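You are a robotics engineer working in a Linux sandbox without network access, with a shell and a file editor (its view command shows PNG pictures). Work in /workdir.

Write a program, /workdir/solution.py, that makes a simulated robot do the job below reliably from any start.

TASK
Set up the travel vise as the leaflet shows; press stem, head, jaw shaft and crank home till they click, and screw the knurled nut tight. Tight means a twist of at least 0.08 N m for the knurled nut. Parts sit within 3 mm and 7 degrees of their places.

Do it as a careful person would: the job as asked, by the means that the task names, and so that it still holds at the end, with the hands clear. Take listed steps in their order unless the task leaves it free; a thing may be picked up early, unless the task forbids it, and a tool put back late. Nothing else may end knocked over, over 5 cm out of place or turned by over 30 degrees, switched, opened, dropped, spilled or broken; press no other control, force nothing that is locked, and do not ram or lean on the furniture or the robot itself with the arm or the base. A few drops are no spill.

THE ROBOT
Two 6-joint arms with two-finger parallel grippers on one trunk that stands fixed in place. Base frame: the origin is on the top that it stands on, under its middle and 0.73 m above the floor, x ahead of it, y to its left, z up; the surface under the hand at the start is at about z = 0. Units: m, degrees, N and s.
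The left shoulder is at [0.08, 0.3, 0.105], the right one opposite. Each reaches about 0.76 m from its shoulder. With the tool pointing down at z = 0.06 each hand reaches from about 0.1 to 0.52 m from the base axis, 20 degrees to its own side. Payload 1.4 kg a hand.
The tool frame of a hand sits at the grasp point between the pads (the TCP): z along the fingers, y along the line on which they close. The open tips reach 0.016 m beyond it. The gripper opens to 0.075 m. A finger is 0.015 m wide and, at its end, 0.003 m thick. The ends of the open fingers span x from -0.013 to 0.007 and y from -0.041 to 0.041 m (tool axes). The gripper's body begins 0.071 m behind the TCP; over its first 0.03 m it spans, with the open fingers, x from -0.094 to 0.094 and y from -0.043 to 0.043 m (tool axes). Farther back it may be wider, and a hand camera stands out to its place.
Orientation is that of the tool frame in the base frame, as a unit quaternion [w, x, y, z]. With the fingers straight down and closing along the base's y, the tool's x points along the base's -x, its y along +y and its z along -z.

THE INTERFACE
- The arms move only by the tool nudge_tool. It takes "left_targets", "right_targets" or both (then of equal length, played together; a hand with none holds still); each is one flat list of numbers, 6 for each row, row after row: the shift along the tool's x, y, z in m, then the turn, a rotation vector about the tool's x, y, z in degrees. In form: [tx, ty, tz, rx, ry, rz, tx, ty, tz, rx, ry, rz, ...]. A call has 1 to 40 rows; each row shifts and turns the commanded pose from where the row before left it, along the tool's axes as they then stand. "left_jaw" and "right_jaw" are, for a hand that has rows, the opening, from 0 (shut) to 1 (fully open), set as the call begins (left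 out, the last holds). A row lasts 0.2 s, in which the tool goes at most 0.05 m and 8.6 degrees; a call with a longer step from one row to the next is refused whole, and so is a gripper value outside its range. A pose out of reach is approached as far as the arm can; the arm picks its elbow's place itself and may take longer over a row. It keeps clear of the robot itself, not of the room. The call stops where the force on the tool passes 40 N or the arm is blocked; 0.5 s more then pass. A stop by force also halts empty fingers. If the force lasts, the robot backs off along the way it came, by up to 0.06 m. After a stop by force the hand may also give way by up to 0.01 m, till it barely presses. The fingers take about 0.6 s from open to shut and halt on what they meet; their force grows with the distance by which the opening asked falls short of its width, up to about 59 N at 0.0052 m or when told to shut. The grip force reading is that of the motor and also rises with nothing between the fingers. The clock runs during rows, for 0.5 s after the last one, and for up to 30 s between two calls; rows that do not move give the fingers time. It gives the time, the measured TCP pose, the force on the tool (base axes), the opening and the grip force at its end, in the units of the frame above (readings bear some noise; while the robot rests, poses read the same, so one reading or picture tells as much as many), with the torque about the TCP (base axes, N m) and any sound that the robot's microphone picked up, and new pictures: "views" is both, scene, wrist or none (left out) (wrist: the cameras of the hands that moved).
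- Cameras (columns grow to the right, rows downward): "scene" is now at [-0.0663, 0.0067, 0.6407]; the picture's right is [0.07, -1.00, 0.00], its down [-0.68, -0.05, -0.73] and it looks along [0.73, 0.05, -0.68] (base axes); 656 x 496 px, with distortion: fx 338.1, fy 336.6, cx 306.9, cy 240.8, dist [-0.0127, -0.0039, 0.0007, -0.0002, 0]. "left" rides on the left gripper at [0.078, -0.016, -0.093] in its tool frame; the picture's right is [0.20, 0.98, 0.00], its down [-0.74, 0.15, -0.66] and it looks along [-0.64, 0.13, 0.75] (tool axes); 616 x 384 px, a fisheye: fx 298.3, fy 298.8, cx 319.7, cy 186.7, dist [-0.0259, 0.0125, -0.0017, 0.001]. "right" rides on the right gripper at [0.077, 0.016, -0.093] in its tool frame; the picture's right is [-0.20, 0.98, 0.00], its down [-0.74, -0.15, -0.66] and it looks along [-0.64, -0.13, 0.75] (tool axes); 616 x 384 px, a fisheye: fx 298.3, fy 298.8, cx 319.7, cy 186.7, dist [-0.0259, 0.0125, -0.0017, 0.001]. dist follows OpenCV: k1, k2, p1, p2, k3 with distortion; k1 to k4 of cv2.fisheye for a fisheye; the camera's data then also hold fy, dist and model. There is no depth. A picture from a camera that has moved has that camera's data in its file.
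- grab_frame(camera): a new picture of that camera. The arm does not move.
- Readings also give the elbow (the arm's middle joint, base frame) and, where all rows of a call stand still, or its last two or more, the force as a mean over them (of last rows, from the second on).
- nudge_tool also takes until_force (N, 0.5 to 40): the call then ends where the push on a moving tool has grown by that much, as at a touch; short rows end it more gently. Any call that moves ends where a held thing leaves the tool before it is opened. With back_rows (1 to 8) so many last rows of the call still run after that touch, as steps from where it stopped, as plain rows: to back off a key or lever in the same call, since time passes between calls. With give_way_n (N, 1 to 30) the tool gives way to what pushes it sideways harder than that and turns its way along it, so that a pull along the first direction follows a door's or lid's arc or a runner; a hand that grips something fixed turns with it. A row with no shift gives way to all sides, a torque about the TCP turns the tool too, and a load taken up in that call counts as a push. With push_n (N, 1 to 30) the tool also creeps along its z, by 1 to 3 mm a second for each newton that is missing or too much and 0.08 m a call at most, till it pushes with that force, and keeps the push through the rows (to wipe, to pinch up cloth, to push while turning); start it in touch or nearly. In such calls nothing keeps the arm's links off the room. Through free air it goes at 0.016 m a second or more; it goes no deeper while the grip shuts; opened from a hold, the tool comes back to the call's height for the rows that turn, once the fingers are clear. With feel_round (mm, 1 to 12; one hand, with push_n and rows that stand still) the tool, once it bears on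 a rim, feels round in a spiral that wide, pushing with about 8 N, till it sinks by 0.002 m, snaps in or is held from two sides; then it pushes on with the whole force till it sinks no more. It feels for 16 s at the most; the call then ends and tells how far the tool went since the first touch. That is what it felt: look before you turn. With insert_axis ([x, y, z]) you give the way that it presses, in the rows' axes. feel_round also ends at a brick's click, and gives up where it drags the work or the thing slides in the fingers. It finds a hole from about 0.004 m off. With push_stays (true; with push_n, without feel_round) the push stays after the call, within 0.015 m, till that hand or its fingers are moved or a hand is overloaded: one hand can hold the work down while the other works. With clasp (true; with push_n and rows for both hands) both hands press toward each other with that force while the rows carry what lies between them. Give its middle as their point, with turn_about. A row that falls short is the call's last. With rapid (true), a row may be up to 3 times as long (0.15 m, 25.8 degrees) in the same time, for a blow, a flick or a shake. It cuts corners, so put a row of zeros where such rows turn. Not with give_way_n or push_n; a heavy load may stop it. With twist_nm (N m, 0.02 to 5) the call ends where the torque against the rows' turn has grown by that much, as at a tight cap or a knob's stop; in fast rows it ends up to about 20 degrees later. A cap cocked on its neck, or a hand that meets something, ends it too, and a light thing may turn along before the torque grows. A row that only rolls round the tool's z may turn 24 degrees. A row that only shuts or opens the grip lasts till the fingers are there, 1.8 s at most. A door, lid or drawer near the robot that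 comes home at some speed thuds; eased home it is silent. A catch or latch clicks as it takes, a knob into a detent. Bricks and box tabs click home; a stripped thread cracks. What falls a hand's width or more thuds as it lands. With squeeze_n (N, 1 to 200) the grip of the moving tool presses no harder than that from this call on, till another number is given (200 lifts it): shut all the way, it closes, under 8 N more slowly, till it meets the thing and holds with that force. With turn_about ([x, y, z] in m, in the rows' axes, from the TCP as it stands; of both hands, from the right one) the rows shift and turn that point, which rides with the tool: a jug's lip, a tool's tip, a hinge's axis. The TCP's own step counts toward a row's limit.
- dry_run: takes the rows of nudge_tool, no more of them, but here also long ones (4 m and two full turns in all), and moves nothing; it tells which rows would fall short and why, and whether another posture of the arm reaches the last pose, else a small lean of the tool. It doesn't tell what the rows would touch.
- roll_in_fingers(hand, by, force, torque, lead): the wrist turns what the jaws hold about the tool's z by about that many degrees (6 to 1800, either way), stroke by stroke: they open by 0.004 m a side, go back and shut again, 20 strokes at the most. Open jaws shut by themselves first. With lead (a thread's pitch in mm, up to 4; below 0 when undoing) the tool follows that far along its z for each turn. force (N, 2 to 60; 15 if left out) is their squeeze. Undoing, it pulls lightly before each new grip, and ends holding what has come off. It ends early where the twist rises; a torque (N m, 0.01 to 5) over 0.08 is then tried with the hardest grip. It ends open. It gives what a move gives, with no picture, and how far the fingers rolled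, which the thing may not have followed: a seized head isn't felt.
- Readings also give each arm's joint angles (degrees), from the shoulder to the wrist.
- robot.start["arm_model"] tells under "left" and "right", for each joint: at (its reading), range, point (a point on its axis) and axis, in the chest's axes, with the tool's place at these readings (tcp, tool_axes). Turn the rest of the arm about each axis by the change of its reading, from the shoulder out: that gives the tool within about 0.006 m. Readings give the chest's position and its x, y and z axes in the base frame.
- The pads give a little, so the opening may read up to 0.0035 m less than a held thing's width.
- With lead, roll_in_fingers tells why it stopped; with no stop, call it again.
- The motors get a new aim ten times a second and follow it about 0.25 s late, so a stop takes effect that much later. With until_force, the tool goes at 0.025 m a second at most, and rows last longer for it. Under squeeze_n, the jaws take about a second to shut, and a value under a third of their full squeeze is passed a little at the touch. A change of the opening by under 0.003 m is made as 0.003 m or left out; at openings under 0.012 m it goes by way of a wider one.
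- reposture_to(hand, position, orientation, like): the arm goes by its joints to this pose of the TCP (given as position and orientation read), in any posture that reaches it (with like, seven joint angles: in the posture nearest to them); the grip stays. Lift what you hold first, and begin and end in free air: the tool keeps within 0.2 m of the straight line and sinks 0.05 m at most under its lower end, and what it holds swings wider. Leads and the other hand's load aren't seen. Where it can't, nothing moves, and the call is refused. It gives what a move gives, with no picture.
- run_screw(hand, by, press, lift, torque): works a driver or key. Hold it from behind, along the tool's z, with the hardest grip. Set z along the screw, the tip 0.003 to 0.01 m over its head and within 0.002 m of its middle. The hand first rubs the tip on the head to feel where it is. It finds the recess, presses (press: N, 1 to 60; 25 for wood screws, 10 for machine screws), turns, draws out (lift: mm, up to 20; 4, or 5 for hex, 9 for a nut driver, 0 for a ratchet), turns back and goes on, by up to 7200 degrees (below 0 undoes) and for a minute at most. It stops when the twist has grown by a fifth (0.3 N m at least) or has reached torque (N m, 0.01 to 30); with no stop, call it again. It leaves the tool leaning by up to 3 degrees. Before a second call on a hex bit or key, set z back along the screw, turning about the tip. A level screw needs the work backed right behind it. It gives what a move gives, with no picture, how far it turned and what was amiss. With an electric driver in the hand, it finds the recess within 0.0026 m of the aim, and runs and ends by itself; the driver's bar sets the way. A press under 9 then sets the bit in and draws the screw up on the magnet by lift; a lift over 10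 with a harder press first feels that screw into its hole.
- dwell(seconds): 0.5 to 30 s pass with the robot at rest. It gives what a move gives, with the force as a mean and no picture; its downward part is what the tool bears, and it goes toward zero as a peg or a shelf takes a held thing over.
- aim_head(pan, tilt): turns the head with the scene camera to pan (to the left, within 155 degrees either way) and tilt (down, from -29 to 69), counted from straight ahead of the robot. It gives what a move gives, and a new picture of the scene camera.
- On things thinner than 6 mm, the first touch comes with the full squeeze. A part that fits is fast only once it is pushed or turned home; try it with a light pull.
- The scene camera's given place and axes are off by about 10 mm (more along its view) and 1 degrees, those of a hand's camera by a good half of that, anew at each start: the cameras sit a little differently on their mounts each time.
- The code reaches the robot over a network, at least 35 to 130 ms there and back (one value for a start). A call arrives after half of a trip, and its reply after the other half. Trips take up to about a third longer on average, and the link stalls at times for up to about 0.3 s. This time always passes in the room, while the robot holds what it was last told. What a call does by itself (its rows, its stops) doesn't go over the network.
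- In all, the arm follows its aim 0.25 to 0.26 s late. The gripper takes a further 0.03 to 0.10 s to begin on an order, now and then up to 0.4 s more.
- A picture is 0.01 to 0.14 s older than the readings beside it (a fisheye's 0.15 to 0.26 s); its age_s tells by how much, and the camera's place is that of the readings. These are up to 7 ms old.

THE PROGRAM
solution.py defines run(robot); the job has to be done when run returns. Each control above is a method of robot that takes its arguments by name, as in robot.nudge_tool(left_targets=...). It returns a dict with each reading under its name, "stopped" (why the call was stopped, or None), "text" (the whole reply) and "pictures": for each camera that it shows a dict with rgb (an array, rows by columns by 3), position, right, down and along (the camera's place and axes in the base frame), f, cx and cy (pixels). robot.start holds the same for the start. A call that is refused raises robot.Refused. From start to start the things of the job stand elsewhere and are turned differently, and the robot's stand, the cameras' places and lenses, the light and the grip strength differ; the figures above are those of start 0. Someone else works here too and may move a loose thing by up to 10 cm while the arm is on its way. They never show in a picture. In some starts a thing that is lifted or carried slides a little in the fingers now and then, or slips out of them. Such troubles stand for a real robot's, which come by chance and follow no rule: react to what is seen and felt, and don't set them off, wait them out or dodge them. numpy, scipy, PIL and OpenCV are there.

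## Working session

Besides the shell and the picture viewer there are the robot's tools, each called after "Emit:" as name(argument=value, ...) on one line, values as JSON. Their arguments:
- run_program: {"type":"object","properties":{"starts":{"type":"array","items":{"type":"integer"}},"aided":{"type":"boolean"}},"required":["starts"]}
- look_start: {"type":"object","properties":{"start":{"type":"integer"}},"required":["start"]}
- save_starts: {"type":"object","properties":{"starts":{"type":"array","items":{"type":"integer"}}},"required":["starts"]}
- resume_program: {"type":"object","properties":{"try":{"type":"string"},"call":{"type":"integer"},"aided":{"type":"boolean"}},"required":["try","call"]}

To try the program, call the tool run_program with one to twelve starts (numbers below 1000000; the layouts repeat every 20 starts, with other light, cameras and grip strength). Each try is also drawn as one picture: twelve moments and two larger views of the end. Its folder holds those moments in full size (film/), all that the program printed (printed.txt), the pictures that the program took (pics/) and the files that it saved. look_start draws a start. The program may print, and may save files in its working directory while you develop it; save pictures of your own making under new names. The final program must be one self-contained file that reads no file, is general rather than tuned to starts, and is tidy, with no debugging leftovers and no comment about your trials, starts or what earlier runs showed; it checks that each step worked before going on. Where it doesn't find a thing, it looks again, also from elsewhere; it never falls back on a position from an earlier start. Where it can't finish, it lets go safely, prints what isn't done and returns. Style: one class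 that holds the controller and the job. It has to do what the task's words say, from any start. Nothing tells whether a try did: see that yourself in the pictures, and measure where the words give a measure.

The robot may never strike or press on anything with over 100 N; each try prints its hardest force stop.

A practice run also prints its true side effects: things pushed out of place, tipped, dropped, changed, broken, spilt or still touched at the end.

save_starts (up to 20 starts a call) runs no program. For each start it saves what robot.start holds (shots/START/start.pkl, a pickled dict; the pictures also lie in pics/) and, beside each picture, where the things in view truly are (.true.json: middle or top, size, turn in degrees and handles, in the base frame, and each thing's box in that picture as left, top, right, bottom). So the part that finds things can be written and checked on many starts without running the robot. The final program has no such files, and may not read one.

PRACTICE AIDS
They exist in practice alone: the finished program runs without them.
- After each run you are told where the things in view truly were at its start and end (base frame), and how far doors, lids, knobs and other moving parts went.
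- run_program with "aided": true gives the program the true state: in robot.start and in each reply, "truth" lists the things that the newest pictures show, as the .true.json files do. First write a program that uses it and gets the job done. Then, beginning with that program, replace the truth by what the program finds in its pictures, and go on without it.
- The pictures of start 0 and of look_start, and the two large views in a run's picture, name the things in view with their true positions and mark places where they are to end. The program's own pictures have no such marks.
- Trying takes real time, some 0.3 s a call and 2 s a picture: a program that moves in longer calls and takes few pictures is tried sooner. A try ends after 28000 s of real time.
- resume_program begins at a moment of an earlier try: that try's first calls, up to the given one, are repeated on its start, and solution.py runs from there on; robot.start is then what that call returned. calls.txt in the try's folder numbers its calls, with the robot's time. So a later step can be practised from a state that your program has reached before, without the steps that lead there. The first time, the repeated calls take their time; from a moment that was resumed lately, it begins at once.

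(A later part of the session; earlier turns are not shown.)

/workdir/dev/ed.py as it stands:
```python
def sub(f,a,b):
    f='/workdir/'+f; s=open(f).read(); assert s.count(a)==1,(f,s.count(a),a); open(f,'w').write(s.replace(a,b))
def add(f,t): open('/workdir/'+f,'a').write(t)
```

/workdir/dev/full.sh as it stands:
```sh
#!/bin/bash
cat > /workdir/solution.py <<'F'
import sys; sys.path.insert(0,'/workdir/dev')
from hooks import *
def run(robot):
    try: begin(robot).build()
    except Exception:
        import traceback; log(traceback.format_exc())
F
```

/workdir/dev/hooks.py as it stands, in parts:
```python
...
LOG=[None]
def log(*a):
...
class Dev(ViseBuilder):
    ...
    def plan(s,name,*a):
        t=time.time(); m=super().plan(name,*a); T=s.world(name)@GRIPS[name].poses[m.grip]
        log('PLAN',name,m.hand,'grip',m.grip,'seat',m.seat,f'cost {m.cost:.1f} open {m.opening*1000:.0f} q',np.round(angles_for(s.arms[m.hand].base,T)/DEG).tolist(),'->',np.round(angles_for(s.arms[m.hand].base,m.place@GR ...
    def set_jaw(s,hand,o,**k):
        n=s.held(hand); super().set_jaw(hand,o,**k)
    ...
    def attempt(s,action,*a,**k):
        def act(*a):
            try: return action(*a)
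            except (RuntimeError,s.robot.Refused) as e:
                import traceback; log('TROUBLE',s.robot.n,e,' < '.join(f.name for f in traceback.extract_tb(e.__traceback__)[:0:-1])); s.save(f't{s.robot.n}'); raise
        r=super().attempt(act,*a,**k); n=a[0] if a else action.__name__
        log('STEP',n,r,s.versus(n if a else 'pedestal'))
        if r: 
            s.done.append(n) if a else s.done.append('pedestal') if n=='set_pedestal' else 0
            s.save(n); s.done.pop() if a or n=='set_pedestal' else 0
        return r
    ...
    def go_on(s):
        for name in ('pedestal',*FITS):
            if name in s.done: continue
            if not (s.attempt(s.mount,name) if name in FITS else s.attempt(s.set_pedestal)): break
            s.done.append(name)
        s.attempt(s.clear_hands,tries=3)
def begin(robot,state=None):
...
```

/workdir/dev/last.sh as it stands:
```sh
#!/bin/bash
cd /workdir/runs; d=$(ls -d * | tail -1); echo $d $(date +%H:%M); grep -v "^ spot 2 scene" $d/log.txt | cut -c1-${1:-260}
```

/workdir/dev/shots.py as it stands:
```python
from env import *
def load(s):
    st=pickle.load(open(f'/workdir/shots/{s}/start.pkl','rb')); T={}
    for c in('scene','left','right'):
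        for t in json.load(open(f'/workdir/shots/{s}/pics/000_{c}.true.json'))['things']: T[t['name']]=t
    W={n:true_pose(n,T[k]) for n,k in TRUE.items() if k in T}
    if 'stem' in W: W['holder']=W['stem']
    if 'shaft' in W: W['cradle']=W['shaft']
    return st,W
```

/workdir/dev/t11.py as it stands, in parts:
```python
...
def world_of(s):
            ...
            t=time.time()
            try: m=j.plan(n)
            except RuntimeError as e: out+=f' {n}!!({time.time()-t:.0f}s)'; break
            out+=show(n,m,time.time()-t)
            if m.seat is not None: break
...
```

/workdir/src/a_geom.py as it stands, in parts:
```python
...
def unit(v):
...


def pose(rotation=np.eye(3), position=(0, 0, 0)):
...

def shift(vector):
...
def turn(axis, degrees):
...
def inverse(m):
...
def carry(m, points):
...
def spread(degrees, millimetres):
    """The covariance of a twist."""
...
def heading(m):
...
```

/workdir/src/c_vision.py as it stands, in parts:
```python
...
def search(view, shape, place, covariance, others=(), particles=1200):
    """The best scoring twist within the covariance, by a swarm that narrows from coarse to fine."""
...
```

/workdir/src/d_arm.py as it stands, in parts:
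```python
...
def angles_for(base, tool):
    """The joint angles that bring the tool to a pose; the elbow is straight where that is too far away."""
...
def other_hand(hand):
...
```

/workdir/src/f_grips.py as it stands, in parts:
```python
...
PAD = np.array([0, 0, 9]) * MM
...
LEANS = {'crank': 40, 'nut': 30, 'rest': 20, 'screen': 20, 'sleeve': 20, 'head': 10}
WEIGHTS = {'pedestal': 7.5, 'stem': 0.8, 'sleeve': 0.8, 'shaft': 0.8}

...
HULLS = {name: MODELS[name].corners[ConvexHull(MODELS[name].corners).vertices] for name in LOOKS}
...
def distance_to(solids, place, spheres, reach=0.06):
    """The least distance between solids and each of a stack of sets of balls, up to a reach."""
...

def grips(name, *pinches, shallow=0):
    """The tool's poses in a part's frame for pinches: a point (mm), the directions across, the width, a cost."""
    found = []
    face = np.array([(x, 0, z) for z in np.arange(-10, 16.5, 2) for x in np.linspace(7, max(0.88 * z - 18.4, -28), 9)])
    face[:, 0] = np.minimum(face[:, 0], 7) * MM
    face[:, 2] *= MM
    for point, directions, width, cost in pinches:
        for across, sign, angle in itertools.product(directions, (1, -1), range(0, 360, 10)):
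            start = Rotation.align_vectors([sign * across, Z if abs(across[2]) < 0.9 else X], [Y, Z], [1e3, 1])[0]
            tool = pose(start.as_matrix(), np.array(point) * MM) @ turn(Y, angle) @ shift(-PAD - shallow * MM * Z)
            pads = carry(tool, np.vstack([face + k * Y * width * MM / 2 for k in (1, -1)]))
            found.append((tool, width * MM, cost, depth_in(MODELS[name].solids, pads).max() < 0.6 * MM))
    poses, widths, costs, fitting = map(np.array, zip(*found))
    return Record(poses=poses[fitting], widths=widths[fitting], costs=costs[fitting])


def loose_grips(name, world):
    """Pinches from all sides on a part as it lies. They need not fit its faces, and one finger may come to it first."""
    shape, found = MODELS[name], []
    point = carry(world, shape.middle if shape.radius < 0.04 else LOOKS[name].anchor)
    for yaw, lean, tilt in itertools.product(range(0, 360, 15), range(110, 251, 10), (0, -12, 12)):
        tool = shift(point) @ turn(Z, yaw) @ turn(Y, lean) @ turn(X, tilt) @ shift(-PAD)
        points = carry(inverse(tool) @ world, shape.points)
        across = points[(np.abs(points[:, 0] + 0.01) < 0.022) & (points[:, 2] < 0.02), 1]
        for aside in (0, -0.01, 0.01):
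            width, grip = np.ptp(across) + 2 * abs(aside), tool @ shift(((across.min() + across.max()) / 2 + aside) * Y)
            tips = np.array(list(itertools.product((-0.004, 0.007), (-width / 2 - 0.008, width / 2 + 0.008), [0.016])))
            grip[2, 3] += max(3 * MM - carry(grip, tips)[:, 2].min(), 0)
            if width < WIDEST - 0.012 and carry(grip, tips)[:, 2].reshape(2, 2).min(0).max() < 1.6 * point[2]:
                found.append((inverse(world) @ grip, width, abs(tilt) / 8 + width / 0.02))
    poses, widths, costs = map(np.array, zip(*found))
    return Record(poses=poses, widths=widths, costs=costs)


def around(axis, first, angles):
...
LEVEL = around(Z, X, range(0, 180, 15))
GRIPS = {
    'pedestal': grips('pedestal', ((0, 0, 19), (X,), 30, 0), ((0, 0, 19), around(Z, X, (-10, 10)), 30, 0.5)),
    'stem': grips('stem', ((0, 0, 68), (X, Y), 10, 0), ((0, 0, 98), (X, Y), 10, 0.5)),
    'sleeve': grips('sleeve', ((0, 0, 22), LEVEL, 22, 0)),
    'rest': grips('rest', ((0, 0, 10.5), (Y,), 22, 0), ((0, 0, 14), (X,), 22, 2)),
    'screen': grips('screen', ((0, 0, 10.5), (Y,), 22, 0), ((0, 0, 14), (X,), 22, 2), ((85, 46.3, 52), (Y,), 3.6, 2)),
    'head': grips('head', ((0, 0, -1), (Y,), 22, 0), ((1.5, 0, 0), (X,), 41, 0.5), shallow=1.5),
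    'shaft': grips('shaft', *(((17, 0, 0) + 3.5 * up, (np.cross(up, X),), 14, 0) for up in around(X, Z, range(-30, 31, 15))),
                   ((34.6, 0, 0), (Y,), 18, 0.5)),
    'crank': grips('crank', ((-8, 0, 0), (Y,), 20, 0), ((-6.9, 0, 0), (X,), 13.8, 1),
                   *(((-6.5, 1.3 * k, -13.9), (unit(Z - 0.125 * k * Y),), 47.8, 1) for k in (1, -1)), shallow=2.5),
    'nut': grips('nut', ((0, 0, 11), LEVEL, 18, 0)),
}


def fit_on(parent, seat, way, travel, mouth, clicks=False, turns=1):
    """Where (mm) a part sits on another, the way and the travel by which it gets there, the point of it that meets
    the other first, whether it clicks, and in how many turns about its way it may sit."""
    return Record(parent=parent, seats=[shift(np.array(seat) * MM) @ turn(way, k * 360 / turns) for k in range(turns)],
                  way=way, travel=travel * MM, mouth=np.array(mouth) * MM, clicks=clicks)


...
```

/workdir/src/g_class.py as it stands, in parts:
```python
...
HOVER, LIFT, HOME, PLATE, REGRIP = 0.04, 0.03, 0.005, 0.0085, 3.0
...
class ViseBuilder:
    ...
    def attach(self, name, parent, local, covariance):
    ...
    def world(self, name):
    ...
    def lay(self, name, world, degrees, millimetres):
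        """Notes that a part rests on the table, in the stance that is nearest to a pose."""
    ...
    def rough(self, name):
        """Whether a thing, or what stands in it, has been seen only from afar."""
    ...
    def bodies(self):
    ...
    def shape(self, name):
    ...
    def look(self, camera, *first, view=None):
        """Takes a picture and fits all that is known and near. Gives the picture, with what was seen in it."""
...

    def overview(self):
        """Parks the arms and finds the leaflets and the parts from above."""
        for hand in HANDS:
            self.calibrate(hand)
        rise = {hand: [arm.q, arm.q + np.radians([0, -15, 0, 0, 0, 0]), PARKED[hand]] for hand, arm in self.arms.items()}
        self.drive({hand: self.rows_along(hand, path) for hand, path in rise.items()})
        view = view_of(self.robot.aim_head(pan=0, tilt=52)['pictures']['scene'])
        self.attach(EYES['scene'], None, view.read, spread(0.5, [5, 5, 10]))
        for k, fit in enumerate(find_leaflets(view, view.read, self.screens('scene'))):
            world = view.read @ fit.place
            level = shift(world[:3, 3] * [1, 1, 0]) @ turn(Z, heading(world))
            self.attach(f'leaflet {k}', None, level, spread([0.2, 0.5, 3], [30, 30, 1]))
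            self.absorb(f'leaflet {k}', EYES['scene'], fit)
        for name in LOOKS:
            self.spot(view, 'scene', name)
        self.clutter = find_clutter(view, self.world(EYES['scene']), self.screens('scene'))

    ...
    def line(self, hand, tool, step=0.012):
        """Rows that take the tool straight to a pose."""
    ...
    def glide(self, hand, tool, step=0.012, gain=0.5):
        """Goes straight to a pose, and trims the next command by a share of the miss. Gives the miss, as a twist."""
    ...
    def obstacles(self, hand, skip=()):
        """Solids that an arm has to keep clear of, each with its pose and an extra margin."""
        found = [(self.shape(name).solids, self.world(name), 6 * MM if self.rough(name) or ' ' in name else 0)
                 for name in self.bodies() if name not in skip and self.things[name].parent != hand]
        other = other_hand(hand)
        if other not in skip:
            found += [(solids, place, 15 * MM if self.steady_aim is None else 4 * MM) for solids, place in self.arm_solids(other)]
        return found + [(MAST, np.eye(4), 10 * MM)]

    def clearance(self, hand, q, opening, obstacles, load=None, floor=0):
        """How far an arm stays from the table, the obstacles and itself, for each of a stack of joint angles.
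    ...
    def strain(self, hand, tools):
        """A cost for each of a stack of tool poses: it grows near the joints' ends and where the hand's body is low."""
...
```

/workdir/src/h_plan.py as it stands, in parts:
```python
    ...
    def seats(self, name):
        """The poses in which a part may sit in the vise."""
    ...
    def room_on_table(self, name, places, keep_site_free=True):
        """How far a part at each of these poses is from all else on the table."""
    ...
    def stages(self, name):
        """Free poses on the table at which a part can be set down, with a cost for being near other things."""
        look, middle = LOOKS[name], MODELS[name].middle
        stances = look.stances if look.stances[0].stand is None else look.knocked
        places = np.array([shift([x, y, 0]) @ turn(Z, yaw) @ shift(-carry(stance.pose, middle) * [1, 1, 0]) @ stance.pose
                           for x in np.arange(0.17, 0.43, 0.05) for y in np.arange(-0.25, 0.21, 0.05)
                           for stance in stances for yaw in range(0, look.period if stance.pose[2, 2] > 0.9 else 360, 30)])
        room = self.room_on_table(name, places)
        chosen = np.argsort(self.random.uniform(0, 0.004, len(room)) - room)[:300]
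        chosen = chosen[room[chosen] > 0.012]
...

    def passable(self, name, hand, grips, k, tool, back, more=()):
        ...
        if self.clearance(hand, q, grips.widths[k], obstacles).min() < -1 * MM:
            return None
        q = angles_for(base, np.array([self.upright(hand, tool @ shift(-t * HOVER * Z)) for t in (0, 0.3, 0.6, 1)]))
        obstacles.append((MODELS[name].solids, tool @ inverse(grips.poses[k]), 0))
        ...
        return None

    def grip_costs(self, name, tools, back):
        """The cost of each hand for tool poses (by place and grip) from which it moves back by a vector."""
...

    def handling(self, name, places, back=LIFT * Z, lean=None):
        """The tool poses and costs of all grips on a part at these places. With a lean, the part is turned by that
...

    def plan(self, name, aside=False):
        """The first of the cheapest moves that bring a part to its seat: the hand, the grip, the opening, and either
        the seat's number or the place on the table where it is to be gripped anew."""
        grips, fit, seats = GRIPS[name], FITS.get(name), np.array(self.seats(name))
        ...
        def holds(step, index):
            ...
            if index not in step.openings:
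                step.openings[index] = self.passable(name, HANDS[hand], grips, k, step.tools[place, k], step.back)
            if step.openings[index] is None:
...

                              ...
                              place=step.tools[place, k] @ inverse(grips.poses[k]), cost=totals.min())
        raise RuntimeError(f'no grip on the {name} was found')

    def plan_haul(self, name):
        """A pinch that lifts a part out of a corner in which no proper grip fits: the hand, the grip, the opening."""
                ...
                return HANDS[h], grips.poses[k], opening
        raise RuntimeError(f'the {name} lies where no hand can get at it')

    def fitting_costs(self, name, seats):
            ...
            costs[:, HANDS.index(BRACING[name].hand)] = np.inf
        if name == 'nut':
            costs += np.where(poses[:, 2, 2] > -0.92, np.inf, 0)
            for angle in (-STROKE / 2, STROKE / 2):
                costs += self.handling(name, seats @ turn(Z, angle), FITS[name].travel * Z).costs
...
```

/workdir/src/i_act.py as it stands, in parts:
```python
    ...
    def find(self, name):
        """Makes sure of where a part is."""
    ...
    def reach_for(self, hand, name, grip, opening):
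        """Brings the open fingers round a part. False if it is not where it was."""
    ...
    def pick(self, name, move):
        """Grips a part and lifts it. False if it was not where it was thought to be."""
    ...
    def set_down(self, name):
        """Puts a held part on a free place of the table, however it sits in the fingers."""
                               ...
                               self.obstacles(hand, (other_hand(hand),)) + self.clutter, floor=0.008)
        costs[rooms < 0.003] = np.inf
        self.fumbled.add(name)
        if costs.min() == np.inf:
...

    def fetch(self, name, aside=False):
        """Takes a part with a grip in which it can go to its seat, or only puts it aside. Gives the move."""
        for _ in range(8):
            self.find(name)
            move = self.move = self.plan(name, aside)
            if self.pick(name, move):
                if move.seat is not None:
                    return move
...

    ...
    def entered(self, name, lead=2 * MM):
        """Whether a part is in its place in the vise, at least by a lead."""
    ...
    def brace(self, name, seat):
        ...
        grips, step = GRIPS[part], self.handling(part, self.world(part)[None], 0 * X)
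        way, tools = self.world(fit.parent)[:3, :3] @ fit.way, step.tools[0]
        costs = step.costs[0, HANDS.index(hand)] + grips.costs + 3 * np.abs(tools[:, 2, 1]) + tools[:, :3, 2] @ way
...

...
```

```bash
cd /workdir/dev; python - <<'E'
from ed import *
sub('src/f_grips.py','''    point = carry(world, shape.middle if shape.radius < 0.04 else LOOKS[name].anchor)
''','''    point = carry(world, HANDLES.get(name, shape.middle))
''')
sub('src/f_grips.py','''WEIGHTS = {''','''HANDLES = {'pedestal': 0.02 * Z, 'rest': 0.007 * Z, 'screen': 0.007 * Z, 'shaft': 0.017 * X}
WEIGHTS = {''')
sub('src/f_grips.py','''    poses, widths, costs = map(np.array, zip(*found))
    return Record(poses=poses, widths=widths, costs=costs)
''','''    poses, widths, costs = map(np.array, zip(*found or [(np.eye(4), 0, np.inf)]))
    return Record(poses=poses, widths=widths, costs=costs)
''')
sub('src/f_grips.py','''        for aside in (0, -0.01, 0.01):''','''        for aside in (0, -0.01, 0.01) if len(across) else ():''')
sub('src/h_plan.py','''        raise RuntimeError(f'no grip on the {name} was found')
''','''        return None
''')
sub('src/h_plan.py','''the seat's number or the place on the table where it is to be gripped anew."""''','''the seat's number or the place on the table where it is to be gripped anew. None if there is no such move."""''')
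sub('src/h_plan.py','''        raise RuntimeError(f'the {name} lies where no hand can get at it')
''','''        spheres = np.r_[carry(self.world(name), MODELS[name].middle), MODELS[name].radius][None]
        self.clutter = [item for item in self.clutter if distance_to(*item[:2], spheres) > 0.03]
        raise RuntimeError(f'the {name} lies where no hand can get at it')
''')
sub('src/i_act.py','''        costs[rooms < 0.003] = np.inf
''','''        costs += np.where(rooms < 0.003, np.inf, -2 * places[:, 2, :3] @ self.world(name)[2, :3])
''')
sub('src/i_act.py','''    def fetch(self, name, aside=False):''','''    def haul(self, name):
        """Lifts a part out of a corner and sets it down in the open."""
        hand, grip, opening = self.plan_haul(name)
        if self.reach_for(hand, name, grip, opening):
            self.set_jaw(hand, 0, squeeze_n=25)
            middle = carry(inverse(grip), HANDLES.get(name, MODELS[name].middle))
            self.attach(name, hand, shift(-middle * Y) @ inverse(grip), spread(10, 3))
            if self.arms[hand].opening < 1 * MM:
                raise RuntimeError(f'the {name} escaped the fingers')
            self.glide(hand, shift(LIFT * Z) @ self.world(hand), 0.006)
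            self.set_down(name)

    def fetch(self, name, aside=False):''')
sub('src/i_act.py','''        for _ in range(8):
            self.find(name)
            move = self.move = self.plan(name, aside)
            if self.pick(name, move):
''','''        for k in range(8):
            self.find(name)
            move = self.move = self.plan(name, aside)
            if move is None and (k > 2 or self.entered(name)):
                break
            if move is None:
                self.haul(name)
            elif self.pick(name, move):
''')
sub('dev/hooks.py',"m=super().plan(name,*a); T=s.world(name)@GRIPS[name].poses[m.grip]","m=super().plan(name,*a)\n        if m is None: log('PLAN',name,'NONE'); return m\n        T=s.world(name)@GRIPS[name].poses[m.grip]")
sub('dev/t11.py',"""            try: m=j.plan(n)
            except RuntimeError as e: out+=f' {n}!!({time.time()-t:.0f}s)'; break
""","""            m=j.plan(n)
            if m is None: out+=f' {n}!!({time.time()-t:.0f}s)'; break
""")
E
cat > sum.py <<'E'
"""sum.py [N runs | run ids]: compact summary of the last runs"""
import sys,glob,re,os
runs=sorted(glob.glob('/workdir/runs/*')); a=sys.argv[1:] or ['1']
runs=runs[-int(a[0]):] if len(a[0])<3 else [r for r in runs if os.path.basename(r)[:3] in a]
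for r in runs:
    out=[]; line=''; t0=0; n0=0
    for l in open(r+'/log.txt'):
        w=l.split()
        if not w: continue
        if w[0]=='PLAN': line+=' '+(w[2][0].upper()+('>' if w[6]=='None' else '') if w[2]!='NONE' else 'NONE')
        elif w[0]=='route' and w[2]=='None': line+='~'
        elif 'seek' in w[:2]: line+=' seek'
        elif w[0]=='thread': line+=' thread'+w[1][0]
        elif w[0]=='screw': line+=' '+' '.join(w[:3])+' '+re.search(r'last \[(.*?)\]',l)[1].replace('.','').replace('  ',' ')[-20:]
        elif len(w)>1 and w[1]=='press': line+=' '+re.findall(r'\d+N',l)[-1]
        elif len(w)>1 and w[1]=='left' and w[0].isdigit(): line+=f' [{w[2][0]}{w[4]}]'
        elif w[0]=='spot' and w[4]=='False': line+='?'
        elif w[0]=='#' and 'thud' in l: line+=' THUD'
        elif w[0]=='TROUBLE': line+='\n   !! '+l[8:].strip().replace('; the commanded pose is now the measured one','')[:170]+'\n   '
        elif w[0]=='STEP': step=w[1][:6]+('' if w[2]=='True' else ' FAILED')
        elif w[0]=='==' and w[2] in('overview','set_pedestal','stem','sleeve','rest','screen','head','shaft','crank','nut','clear_hands'):
            n=int(w[4]); out.append(f'{line.strip()} ={w[2][:6]}({n-n0})' if line else ''); line=''; n0=n
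        elif 'Error' in l or 'File' in l: line+='\n'+l.rstrip()[:150]
    print(os.path.basename(r),'; '.join(o for o in out if o),line)
E
python sum.py 1; cd ..; bash dev/full.sh
```

```text
045_start0 R THUD
   !! 21 stopped in row 19 (right hand): the held thing left the tool drive < follow < travel < put < set_pedestal
    R =set_pe(52); L seek 18N [T2.4] =stem(81); L?? L [T-2.9] =sleeve(105); L~~~~ [T-0.6] =rest(53); R seek [T3.4]
   !! 358 the screen does not sit in its place mount
    L [T0.8] =screen(87); R> R> L~~~~ seek 18N [T0.3] =head(141); R 18N [T0.1] =shaft(101); L> L 18N [T1.4] =crank(137); R threadT screw 112 steps 7  4  8 21 18 16 -10 [T-0.2] =nut(262) 
```

Emit:
run_program(starts=[12,15,1])

```text
start 12: the program ran to its end; ended at 993 s after 728 calls; force stops 0; side effects: none; picture: runs/046_start12/film.png
truly, at the start (base frame, m): vise pedestal middle [0.419, -0.216, 0.016], turned 138.0 degrees; brass sleeve middle [0.44, 0.035, 0.018], turned -139.0 degrees; bobbin rest middle [0.245, -0.36, 0.023], turned -105.0 degrees; sight screen middle [0.443, -0.441, 0.033], turned 156.0 degrees; square stem middle [0.485, -0.03, 0.06], turned -90.0 degrees; vise head middle [0.226, -0.173, 0.011], turned 175.0 degrees; jaw shaft middle [0.305, -0.23, 0.024], turned 90.0 degrees; rotary crank middle [0.252, -0.031, 0.008], turned 78.0 degrees; knurled nut middle [0.586, 0.026, 0.007], turned -75.0 degrees; gear base middle [0.41, 0.34, 0.018], turned -90.0 degrees; pin cap middle [0.303, 0.29, 0.006], turned -90.0 degrees; planet gear middle [0.405, 0.19, 0.006], turned -44.0 degrees; pin cap middle [0.299, 0.345, 0.006], turned -90.0 degrees; planet gear middle [0.485, 0.205, 0.006], turned -90.0 degrees; crank arm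 middle [0.314, 0.197, 0.009], turned -102.0 degrees; sun gear middle [0.39, 0.115, 0.021], turned -80.0 degrees
truly, at the end (base frame, m): vise pedestal middle [0.193, -0.094, 0.016], turned -76.0 degrees; brass sleeve middle [0.185, -0.06, 0.05], turned -167.0 degrees; bobbin rest middle [0.2, -0.122, 0.089], turned -77.0 degrees; sight screen middle [0.217, -0.11, 0.113], turned -77.0 degrees; square stem middle [0.185, -0.06, 0.066], turned -166.0 degrees; vise head middle [0.185, -0.06, 0.129], turned -76.0 degrees; jaw shaft middle [0.193, -0.091, 0.134], turned 142.0 degrees; rotary crank middle [0.177, -0.028, 0.12], turned 135.0 degrees; knurled nut middle [0.586, 0.026, 0.007], turned -75.0 degrees; pin cap middle [0.299, 0.345, 0.006], turned -90.0 degrees; pin cap middle [0.303, 0.29, 0.006], turned -90.0 degrees; planet carrier middle [0.328, 0.508, 0.004], turned -65.0 degrees; gear base middle [0.41, 0.34, 0.018], turned -90.0 degrees; crank arm middle [0.314, 0.197, 0.009], turned -102.0 degrees; ring gear middle [0.45, 0.53, 0.006], turned -76.0 degrees; planet gear middle [0.405, 0.19, 0.006], turned -44.0 degrees
the pedestal is in place
the stem is in place
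the sleeve is in place
the rest is in place
the screen is in place
the head is in place
the shaft is in place
the crank is in place
trouble: the nut lies where no hand can get at it
trouble: the nut lies where no hand can get at it
trouble: the nut lies where no hand can get at it
trouble: the nut lies where no hand can get at it
trouble: the nut lies where no hand can get at it
trouble: the nut lies where no hand can get at it
not done: nut

start 15: the program ran to its end; ended at 1330 s after 1069 calls; force stops 0; side effects: none; picture: runs/046_start15/film.png
truly, at the start (base frame, m): vise pedestal middle [0.446, -0.103, 0.016], turned -96.0 degrees; brass sleeve middle [0.427, 0.056, 0.018], turned 149.0 degrees; bobbin rest middle [0.454, -0.46, 0.023], turned -14.0 degrees; sight screen middle [0.319, -0.324, 0.033], turned 177.0 degrees; square stem middle [0.485, 0.07, 0.06], turned -90.0 degrees; vise head middle [0.537, 0.161, 0.011], turned 172.0 degrees; jaw shaft middle [0.305, -0.13, 0.024], turned 90.0 degrees; rotary crank middle [0.312, 0.003, 0.008], turned 137.0 degrees; knurled nut middle [0.293, -0.235, 0.007], turned 69.0 degrees; planet gear middle [0.405, 0.29, 0.006], turned -44.0 degrees; sun gear middle [0.39, 0.215, 0.021], turned -80.0 degrees; crank arm middle [0.314, 0.297, 0.009], turned -102.0 degrees; planet gear middle [0.485, 0.305, 0.006], turned -90.0 degrees; planet gear middle [0.475, 0.225, 0.006], turned -67.0 degrees; crank knob middle [0.318, 0.212, 0.01], turned -90.0 degrees; pin cap middle [0.303, 0.39, 0.006], turned -90.0 degrees
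truly, at the end (base frame, m): vise pedestal middle [0.194, -0.1, 0.016], turned -75.0 degrees; brass sleeve middle [0.185, -0.066, 0.05], turned 104.0 degrees; bobbin rest middle [0.202, -0.128, 0.089], turned -75.0 degrees; sight screen middle [0.218, -0.115, 0.113], turned -75.0 degrees; vise head middle [0.185, -0.066, 0.129], turned -77.0 degrees; jaw shaft middle [0.192, -0.097, 0.134], turned 11.0 degrees; rotary crank middle [0.177, -0.034, 0.12], turned -21.0 degrees; knurled nut middle [0.184, -0.066, 0.151], turned 112.0 degrees; pin cap middle [0.303, 0.39, 0.006], turned -90.0 degrees; pin cap middle [0.299, 0.445, 0.006], turned -90.0 degrees; crank arm middle [0.314, 0.297, 0.009], turned -102.0 degrees; gear base middle [0.41, 0.44, 0.018], turned -90.0 degrees; planet gear middle [0.405, 0.29, 0.006], turned -44.0 degrees; crank knob middle [0.318, 0.212, 0.01], turned -90.0 degrees; sun gear middle [0.39, 0.215, 0.021], turned -80.0 degrees; planet carrier middle [0.328, 0.608, 0.004], turned -65.0 degrees
the pedestal is in place
the stem is in place
the sleeve is in place
the rest is in place
the screen is in place
the head is in place
the shaft is in place
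the crank is in place
the nut is in place
the vise is set up

start 1: the program ran to its end; ended at 693 s after 532 calls; force stops 0; side effects: none; picture: runs/046_start1/film.png
truly, at the start (base frame, m): vise pedestal middle [0.139, -0.016, 0.016], turned -90.0 degrees; brass sleeve middle [0.205, 0.293, 0.018], turned 168.0 degrees; bobbin rest middle [0.212, -0.185, 0.023], turned -19.0 degrees; sight screen middle [0.335, -0.294, 0.033], turned -4.0 degrees; square stem middle [0.435, 0.22, 0.06], turned -90.0 degrees; vise head middle [0.399, -0.115, 0.011], turned -121.0 degrees; jaw shaft middle [0.255, 0.02, 0.024], turned 90.0 degrees; rotary crank middle [0.295, 0.127, 0.008], turned 48.0 degrees; knurled nut middle [0.254, -0.106, 0.007], turned -123.0 degrees; sun gear middle [0.34, 0.365, 0.021], turned -80.0 degrees; planet gear middle [0.425, 0.375, 0.006], turned -67.0 degrees; crank knob middle [0.268, 0.362, 0.01], turned -90.0 degrees; planet gear middle [0.355, 0.44, 0.006], turned -44.0 degrees; planet gear middle [0.435, 0.455, 0.006], turned -90.0 degrees; crank arm middle [0.264, 0.447, 0.009], turned -102.0 degrees; pin cap middle [0.253, 0.54, 0.006], turned -90.0 degrees
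truly, at the end (base frame, m): vise pedestal middle [0.19, -0.091, 0.016], turned -77.0 degrees; brass sleeve middle [0.205, 0.293, 0.018], turned 168.0 degrees; bobbin rest middle [0.222, 0.204, 0.023], turned 31.0 degrees; sight screen middle [0.335, -0.294, 0.033], turned -4.0 degrees; square stem middle [0.371, 0.196, 0.005], turned -2.0 degrees; vise head middle [0.399, -0.115, 0.011], turned -121.0 degrees; jaw shaft middle [0.255, 0.02, 0.024], turned 90.0 degrees; rotary crank middle [0.295, 0.127, 0.008], turned 48.0 degrees; knurled nut middle [0.32, -0.047, 0.007], turned -121.0 degrees; crank knob middle [0.268, 0.362, 0.01], turned -90.0 degrees; sun gear middle [0.34, 0.365, 0.021], turned -80.0 degrees; crank arm middle [0.264, 0.447, 0.009], turned -102.0 degrees; planet gear middle [0.355, 0.44, 0.006], turned -44.0 degrees; pin cap middle [0.253, 0.54, 0.006], turned -90.0 degrees; planet gear middle [0.425, 0.375, 0.006], turned -67.0 degrees; planet gear middle [0.435, 0.455, 0.006], turned -90.0 degrees
the pedestal is in place
trouble: stopped in row 11 (left hand): the held thing left the tool; the commanded pose is now the measured one
trouble: the stem could not be taken
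trouble: the stem could not be taken
trouble: the stem could not be taken
trouble: the stem could not be taken
trouble: the stem could not be taken
not done: stem, sleeve, rest, screen, head, shaft, crank, nut
```

```bash
cd /workdir; python dev/sum.py 3
```

```text
046_start1 L> L> L =set_pe(106); L
   !! 123 stopped in row 11 (left hand): the held thing left the tool drive < follow < travel < insert < insert < mount
    NONE NONE NONE NONE
   !! 230 the stem could not be taken fetch < mount
    NONE NONE NONE NONE
   !! 324 the stem could not be taken fetch < mount
    NONE NONE NONE NONE
   !! 398 the stem could not be taken fetch < mount
    NONE NONE NONE NONE
   !! 467 the stem could not be taken fetch < mount
    NONE NONE NONE NONE
   !! 531 the stem could not be taken fetch < mount =clear_(424) 
046_start12 L> R> R =set_pe(107); L 18N [T0.1] =stem(72); L L~ seek~ [T-0.5] =sleeve(92); R [T-1.0] =rest(68); R [T0.9] =screen(64); R> L~~ seek 16N [T-0.6] =head(111); R 16N [T-1.0] =shaft(103); L 14N [T-0.6] =crank(105); NONE
   !! 727 the nut lies where no hand can get at it plan_haul < haul < fetch < mount
    NONE
   !! 727 the nut lies where no hand can get at it plan_haul < haul < fetch < mount
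    NONE
   !! 727 the nut lies where no hand can get at it plan_haul < haul < fetch < mount
    NONE
   !! 727 the nut lies where no hand can get at it plan_haul < haul < fetch < mount
    NONE
   !! 727 the nut lies where no hand can get at it plan_haul < haul < fetch < mount
    NONE
   !! 727 the nut lies where no hand can get at it plan_haul < haul < fetch < mount =clear_(4) 
046_start15 R>? L =set_pe(78); L seek 16N [T0.1] =stem(77); L [T-1.7] =sleeve(69); R [T-0.5] =rest(77); R seek [T2.5] =screen(73); L> R> L seek 18N [T-0.2] =head(178); R 18N [T-0.3] =shaft(124); L> L 16N [T1.9] =crank(129); R threadT screw 111 steps  2 3 1 8 14 17 17 -6 [T0.1] =nut(261) 
```

```bash
cd /workdir/dev; cat > t24.py <<'E'
from t11 import *
rng=np.random.default_rng(0)
for n in sys.argv[1:] or FITS:
  for si,stance in enumerate(LOOKS[n].stances+LOOKS[n].knocked):
    if stance.stand: continue
    out=f'{n} {si} up {np.round(stance.pose[2,:3],1)}:'
    for trial in range(5):
        j=world_of(0); j.lay('pedestal',j.site,1,1); j.done=['pedestal']
        for o in FITS:
            if o==n: break
            j.attach(o,FITS[o].parent,FITS[o].seats[0],spread(1,1)); j.done.append(o)
        for o in FITS:
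            if o not in j.done and o!=n: j.things.pop(o)
        while True:
            P=shift([rng.uniform(.15,.48),rng.uniform(-.3,.3),0])@turn(Z,rng.uniform(0,360))@stance.pose
            if j.room_on_table(n,P[None],False)[0]>.01: break
        j.lay(n,P,1,1); out+=' |'
        for k in range(5):
            m=j.plan(n)
            if m is None: out+=' !!'; break
            out+=f" {m.hand[0].upper()}{m.cost:.0f}"
            if m.seat is not None: break
            j.lay(n,m.place,1,1)
    print(out,flush=True)
E
(python t24.py stem sleeve rest screen > /tmp/a.txt 2>&1 &); python t24.py head shaft crank nut; sleep 5; cat /tmp/a.txt; grep -n "PLAN stem" -A12 /workdir/runs/046_start1/log.txt | head -24 | cut -c1-200
```

```text
head 0 up [0. 1. 0.]: | R7 R0 | L11 L7 L0 | L7 L0 | R7 R0 | L8 L0
head 1 up [-0. -1.  0.]: | R11 L7 L0 | L7 L0 | L11 R7 R0 | L7 L0 | R7 L0
head 2 up [0. 0. 1.]: | L0 | L3 L0 | R0 | R0 | R0
head 3 up [1. 0. 0.]: | R6 L0 | !! | !! | !! | L7 L0
head 4 up [-1.  0.  0.]: | !! | L0 | !! | L0 | R6 L0
shaft 1 up [0. 0. 1.]: | R0 | R0 | L4 R0 | L4 R0 | R1
crank 0 up [0.  1.  0.1]: | R9 L0 | L10 L0 | L10 L0 | L10 L0 | L9 L0
crank 1 up [-0.  -1.   0.1]: | L9 L0 | R9 L0 | R9 L0 | L10 L0 | R9 L0
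crank 2 up [-1.  0.  0.]: | L0 | L1 | L0 | L0 | R3 L0
crank 3 up [ 0.9  0.  -0.4]: | !! | !! | !! | !! | !!
nut 0 up [0. 0. 1.]: | L4 R1 | L4 R1 | R1 | R1 | L4 R1
nut 1 up [1. 0. 0.]: | !! | !! | !! | !! | !!
nut 2 up [ 0.  0. -1.]: | !! | !! | !! | !! | !!
stem 1 up [1. 0. 0.]: | !! | !! | !! | !! | !!
sleeve 0 up [0. 0. 1.]: | R0 | L0 | L0 | R0 | R0
sleeve 1 up [1. 0. 0.]: | !! | L3 | R3 | !! | !!
rest 0 up [0. 0. 1.]: | R0 | L4 L0 | L3 L0 | L0 | R0
rest 1 up [0.  1.  0.1]: | L9 L0 | R9 R0 | L9 L0 | L9 L0 | !!
rest 2 up [ 0.  -1.   0.1]: | R9 R0 | L9 L0 | R4 | !! | !!
rest 3 up [ 0.2  0.  -1. ]: | !! | !! | !! | !! | !!
screen 0 up [0. 0. 1.]: | R0 | L0 | L0 | L0 | R0
screen 1 up [ 0.3 -0.9 -0.3]: | !! | !! | R10 L0 | !! | R10 L0
screen 2 up [-0.5  0.6 -0.7]: | !! | !! | !! | !! | !!
44:PLAN stem left grip 50 seat 1 cost 0.0 open 34 q [-15.0, -0.0, 122.0, 20.0, 80.0, -12.0] -> [-70.0, -2.0, 122.0, 20.0, 94.0, 5.0] [184.0, -59.0, 10.0] 0.0s
45- look 113 l stem 70 d3.8,1.2  
46- look 115 l stem 75 d1.1,0.9  
47- jaw 120 left 0 -> 9.1 59.5
48- look 122 l stem 77 d3.1,6.3  
49-== checkpoint stemheld call 122 t 170.1 offs [[1.4, 0.6, -0.2, 0.5, 2.2, -0.5], [0.6, -0.4, -0.5, -1.7, -0.6, -1.0]]
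50-   # 123 nudge_tool stopped in row 11 (left hand): the held thing left the tool; the commanded pose is now the measured one stopped in row 11 (left hand): the held thing left the tool; the commande
51-TROUBLE 123 stopped in row 11 (left hand): the held thing left the tool; the commanded pose is now the measured one drive < follow < travel < insert < insert < mount
52-== checkpoint t123 call 123 t 173.1 offs [[1.4, 0.6, -0.2, 0.5, 2.2, -0.5], [0.6, -0.4, -0.5, -1.7, -0.6, -1.0]]
53- look 126 r pede 88 d3.4,0.7  
54- spot 129 scene stem True stem 81 d0.7,0.3 at [375.4, 70.6, 4.8] yaw 26.9 0.3s
55- look 131 l nut 84 d2.7,0.3  
56- spot 131 left stem True stem 77 d0.9,1.9 at [376.2, 70.3, 4.5] yaw 166.5 0.2s
57:PLAN stem NONE
58- look 134 l stem 62 d1.8,0.9  
59- look 137 l stem 58 d0.6,0.5  
60- jaw 145 left 0 -> 8.9 34.6
61- look 164 l stem 68 d4.9,2.3; nut 86 d0.8,0.2  
62- look 166 l   
63- spot 166 left stem True stem 80 d0.8,0.7 at [417.5, 3.1, 4.6] yaw 134.1 0.2s
64:PLAN stem NONE
65- look 169 l stem 67 d1.7,0.5; nut 86 d0.5,0.3  
66- look 171 l stem 63 d0.9,0.1; nut 84 d0.6,0.1  
67- jaw 175 left 0 -> 8.9 35.4
```

```bash
cd /workdir/dev; cat > t25.py <<'E'
from hooks import *
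f=glob.glob('/workdir/runs/046_start12/state_t727.pkl')[0]; os.chdir('/workdir/v'); LOG[0]=sys.stdout
j=begin(Record(start={},Refused=Exception),f); n='nut'
print(j.world(n)[:3,3]*1000,[ (b,j.world(b)[:3,3]*1000,heading(j.world(b))) for b in j.bodies() if 'leaf' in b or b in STANDS],len(j.clutter),j.things[n].rough)
g=loose_grips(n,j.world(n)); tools=j.world(n)@g.poses
for h in HANDS:
    ok=np.isfinite(j.strain(h,tools))
    if ok.any():
        c=np.array([j.clearance(h,angles_for(j.arms[h].base,tools[k:k+1]),g.widths[k]+.012,j.obstacles(h,(n,other_hand(h))),floor=.03)[0] for k in np.nonzero(ok)[0]]); k=np.nonzero(ok)[0][c.argmax()]
        print('  ',h,ok.sum(),np.sort(c)[::-1][:8]*1000,tools[k][:3,2],tools[k][:3,1],g.widths[k])
        for o in j.bodies(): print(o,np.round(j.clearance(h,angles_for(j.arms[h].base,tools[k:k+1]),g.widths[k]+.012,[(j.shape(o).solids,j.world(o),0)],floor=.03)*1000,1),end=' ')
        print()
E
python t25.py; cat m.py; tail -22 /workdir/runs/046_start12/log.txt | head -6 | cut -c1-200; grep -n "spot.*nut" /workdir/runs/046_start12/log.txt; ls /workdir/runs/046_start12/o72*
```

```text
[588.04  25.41  -0.08] [('leaflet 0', array([ 552.29, -223.48,    0.49]), np.float64(1.958931960372276)), ('leaflet 1', array([550.69, 339.  ,   0.47]), np.float64(-1.5780245046208126)), ('cradle', array([ 306.65, -219.42,   23.71]), np.float64(-89.66164467488596)), ('holder', array([487.31, -27.45,   3.93]), np.float64(90.18989987061376))] 13 False
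   left 47 [ 1.25 -0.8  -1.03 -2.75 -3.36 -3.95 -4.27 -5.42] [ 0.32 -0.56 -0.77] [0.87 0.5  0.  ] 0.03801125257206264
leaflet 0 [7.3] leaflet 1 [15.5] pedestal [30.] screen [30.] rest [30.] cradle [30.] shaft [30.] head [30.] crank [30.] nut [4.1] holder [30.] stem [30.] sleeve [30.] 
   right 19 [-15.07 -15.91 -15.95 -19.19 -19.39 -19.85 -20.03 -20.78] [ 0.64  0.   -0.77] [ 0.  1. -0.] 0.018008255153548647
leaflet 0 [-9.1] leaflet 1 [30.] pedestal [30.] screen [4.] rest [11.9] cradle [30.] shaft [1.4] head [30.] crank [30.] nut [4.1] holder [24.6] stem [30.] sleeve [30.] 
"""montage: m.py run n n n ... (overlay numbers)"""
import sys,glob,cv2,numpy as np
import os
if os.path.exists('/workdir/v/a.jpg'): os.remove('/workdir/v/a.jpg')
d=glob.glob(f'/workdir/runs/{sys.argv[1]}*')[0]; ims=[]
for n in sys.argv[2:]:
    f=sorted(glob.glob(f'{d}/o{int(n):03d}_*.jpg'))
    if not f: continue
    f=f[-1]; im=cv2.imread(f)
    if 'scene' in f: im=cv2.resize(im,(1016,768))[:,108:908]
    else: im=im[:,216:1016]
    im=cv2.resize(im,(600,576),interpolation=cv2.INTER_AREA); cv2.putText(im,n,(5,20),0,.7,(0,255,255),2); ims.append(im)
c=min(3,len(ims)) if len(ims)!=4 else 2
while len(ims)%c: ims.append(ims[0]*0)
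cv2.imwrite('/workdir/v/a.jpg',np.vstack([np.hstack(ims[i:i+c]) for i in range(0,len(ims),c)]))
 spot 727 right nut True nut 89 d6.8,2.9 at [588.0, 25.4, 6.8] yaw 2.2 0.1s
PLAN nut NONE
TROUBLE 727 the nut lies where no hand can get at it plan_haul < haul < fetch < mount
== checkpoint t727 call 727 t 980.4 offs [[0.5, -0.2, 1.1, -0.1, -0.3, -1.4], [-0.3, 0.6, -0.3, 0.2, -1.0, 0.2]]
PLAN nut NONE
TROUBLE 727 the nut lies where no hand can get at it plan_haul < haul < fetch < mount
9: spot 2 scene nut True nut 82 at [579.7, 24.7, 6.8] yaw 5.1 0.3s
229: spot 727 right nut True nut 89 d6.8,2.9 at [588.0, 25.4, 6.8] yaw 2.2 0.1s
/workdir/runs/046_start12/o722_right.jpg
/workdir/runs/046_start12/o724_left.jpg
/workdir/runs/046_start12/o727_right.jpg
/workdir/runs/046_start12/o727_rights.jpg
```

```bash
cd /workdir/dev; python - <<'E'
from ed import *
sub('src/g_class.py',"6 * MM if self.rough(name) or ' ' in name else 0)","6 * MM if self.rough(name) else 0)")
s=open('/workdir/src/h_plan.py').read()
a=s.index('    def grip_costs'); b=s.index('    def plan(self')
s=s[:a]+'''    def handling(self, name, places, back=LIFT * Z, lean=0):
        """What it costs each hand to hold a part in each grip at these places, and to move back from there by a vector.
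        With a lean, the part is turned by that about the line of the pads and stands on an edge."""
        grips = GRIPS[name]
        local = grips.poses @ shift(PAD) @ turn(Y, lean) @ shift(-PAD)
        ups, drops = np.einsum('pi,kij->pkj', places[:, 2], local), np.zeros((len(places), len(local)))
        if lean:
            rows, stance = np.unique(np.round(places[:, 2], 6), axis=0, return_inverse=True)
            heights = np.einsum('pi,kij->pkj', rows, local @ np.linalg.inv(grips.poses))
            drops = ((heights[..., :3] @ HULLS[name].T).min(-1) + heights[..., 3])[stance.ravel()]
        tips = ups[..., 3] - drops + 0.016 * ups[..., 2] - np.abs(ups[..., 1]) * (grips.widths / 2 + 0.008)
        body = ups[..., 3] - drops - 0.061 * ups[..., 2] - 0.08 * np.abs(ups[..., 0])
        p, k = np.nonzero((tips - 5 * MM * np.abs(ups[..., 0]) + 2 * MM * ups[..., 0] > 1.5 * MM) & (body > 0.01))
        step = Record(back=back, costs=np.full((len(places), len(HANDS), len(local)), np.inf, np.float32), openings={},
                      tool=lambda p, k: places[p] @ local[k] - drops[p, k][..., None, None] * np.outer(np.r_[Z, 0], np.r_[0 * Z, 1]))
        for h, hand in enumerate(HANDS):
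            step.costs[p, h, k] = self.strain(hand, step.tool(p, k)) + 0.5 * self.strain(hand, shift(back) @ step.tool(p, k))
        return step

'''+s[b:]
s=s.replace('step.tools[place, k]','step.tool(place, k)')
s=s.replace('''        stances = look.stances if look.stances[0].stand is None else look.knocked
''','''        stances = [stance for stance in look.stances if not stance.stand]
        stances += look.knocked if name in self.fumbled or not stances else []
''')
s=s.replace('- room)[:300]','- room)[:max(300, 150 * len(stances))]')
s=s.replace('''        if name == 'nut':
            costs += np.where(poses[:, 2, 2] > -0.92, np.inf, 0)
''','''        if name in STEEPEST:
            costs += np.where(poses[:, 2, 2] > -np.cos(STEEPEST[name] * DEG), np.inf, 0)
        if name == 'nut':
''')
open('/workdir/src/h_plan.py','w').write(s)
sub('src/i_act.py','step.tools[0]','self.world(part) @ grips.poses')
s=open('/workdir/src/f_grips.py').read()
s=s.replace('''def grips(name, *pinches, shallow=0):
    """The tool's poses in a part's frame for pinches: a point (mm), the directions across, the width, a cost."""''','''def grips(name, *pinches):
    """The tool's poses in a part's frame for pinches: a point, the directions across, the width, a cost, and how far
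    the pads stay short of the point (all in mm)."""''')
s=s.replace('for point, directions, width, cost in pinches:','for point, directions, width, cost, shallow in pinches:')
a=s.index('GRIPS = {'); b=s.index('def fit_on')
s=s[:a]+'''GRIPS = {
    'pedestal': grips('pedestal', ((0, 0, 19), (X,), 30, 0, 0), ((0, 0, 19), around(Z, X, (-10, 10)), 30, 0.5, 0)),
    'stem': grips('stem', ((0, 0, 68), (X, Y), 10, 0, 0), ((0, 0, 98), (X, Y), 10, 0.5, 0),
                  *(((k, 0, z), (Y,), 10, 1.5, 0) for k in (5, 6.5) for z in (68, 98))),
    'sleeve': grips('sleeve', ((0, 0, 22), LEVEL, 22, 0, 0), ((2, 0, 22), (Y,), 22, 1, 0)),
    'rest': grips('rest', ((0, 0, 10.5), (Y,), 22, 0, 0), ((0, 0, 14), (X,), 22, 2, 0)),
    'screen': grips('screen', ((0, 0, 10.5), (Y,), 22, 0, 0), ((0, 0, 14), (X,), 22, 2, 0),
                    ((85, 46.3, 52), (Y,), 3.6, 2, 0)),
    'head': grips('head', ((0, 0, -1), (Y,), 22, 0, 1.5), ((1.5, 0, 0), (X,), 41, 0.5, 1.5)),
    'shaft': grips('shaft', *(((17, 0, 0) + 3.5 * up, (np.cross(up, X),), 14, 0, 0)
                              for up in around(X, Z, range(-30, 31, 15))), ((34.6, 0, 0), (Y,), 18, 0.5, 0)),
    'crank': grips('crank', ((-8, 0, 0), (Y,), 20, 0, 2.5), ((-6.9, 0, 0), (X,), 13.8, 1, 2.5),
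                   *(((-6.5, 1.3 * k, -13.9), (unit(Z - 0.125 * k * Y),), 47.8, 1, 2.5) for k in (1, -1))),
    'nut': grips('nut', ((0, 0, 11), LEVEL, 18, 0, 0), ((3, 0, 7), (Y,), 18, 2, 0), ((0, 0, 1.5), (Y,), 18, 2, 0),
                 ((0, 0, 12.5), (Y,), 18, 2, 0)),
}


'''+s[b:]
s=s.replace("HANDLES = {","STEEPEST = {'sleeve': 48, 'nut': 23}\nHANDLES = {")
open('/workdir/src/f_grips.py','w').write(s)
sub('dev/t24.py',"j.lay(n,P,1,1); out+=' |'","j.lay(n,P,1,1); out+=' |'; j.fumbled.add(n)")
sub('dev/t24.py',"            m=j.plan(n)\n","            t=time.time(); m=j.plan(n); out+=f'({time.time()-t:.0f}s)' if time.time()-t>6 else ''\n")
E
(python t24.py stem sleeve rest screen > /tmp/a.txt 2>&1 &); python t24.py head shaft crank nut; sleep 5; cat /tmp/a.txt
```

```text
head 0 up [0. 1. 0.]: | R7 R0 | L11 L7 L0 | L7 L0 | R7 R0 | L8 L0
head 1 up [-0. -1.  0.]: | R11 L7 L0 | L7 L0 | L11 R7 L0 | L7 L0 | R7 L0
head 2 up [0. 0. 1.]: | L0 | L3 L0 | R0 | R0 | R0
head 3 up [1. 0. 0.]: | L5 R2 | !! | R5 R2 | !! | R5 R2
head 4 up [-1.  0.  0.]: | L3 L0 | L0 | L3 L0 | L0 | R3 L0
shaft 1 up [0. 0. 1.]: | R0 | R0 | L4 R0 | L4 R0 | R1
crank 0 up [0.  1.  0.1]: | R9 L0 | L10 L0 | L10 L0 | L10 L0 | L9 L0
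crank 1 up [-0.  -1.   0.1]: | R9 L0 | R9 L0 | R9 L0 | L10 L0 | R9 L0
crank 2 up [-1.  0.  0.]: | L0 | L1 | L0 | L0 | R3 L0
crank 3 up [ 0.9  0.  -0.4]: | !! | !! | !! | !! | !!
nut 0 up [0. 0. 1.]: | L4 R1 | L4 R1 | R1 | R1 | L4 R1
nut 1 up [1. 0. 0.]: | R14 L11 R1 | R14 L11 R1 | R14 L11 R1 | L17 L11 R1 | L14 L11 R1
nut 2 up [ 0.  0. -1.]: | R21 L11 R1 | !! | R22 L11 R1 | R21 L11 R1 | L21 L11 R1
stem 1 up [1. 0. 0.]: | R2 | R3 | L2 | L2 | R2
sleeve 0 up [0. 0. 1.]: | R0 | L0 | L0 | R0 | R0
sleeve 1 up [1. 0. 0.]: | R11 L7 R0 | L8 R0 | R10 L7 R0 | R10 L7 R0 | R10 L7 R0
rest 0 up [0. 0. 1.]: | R0 | L4 L0 | L3 L0 | L0 | R0
rest 1 up [0.  1.  0.1]: | L9 L0 | R9 R0 | L9 L0 | L9 L0 | L14 L9 L0
rest 2 up [ 0.  -1.   0.1]: | R8 R3 | L8 R3 | R4 | R8 R3 | R8 R3
rest 3 up [ 0.2  0.  -1. ]: | !! | !! | !! | !! | !!
screen 0 up [0. 0. 1.]: | R0 | L0 | L0 | L0 | R0
screen 1 up [ 0.3 -0.9 -0.3]: | L15 R10 R0 | L15 R10 R0 | R10 L0 | L15 R10 R0 | R10 L0
screen 2 up [-0.5  0.6 -0.7]: | R16 L10 L0 | R17 L15 R10 L0 | L20 R17 L10 L0 | R16 L10 L0 | R16 L10 L0
```

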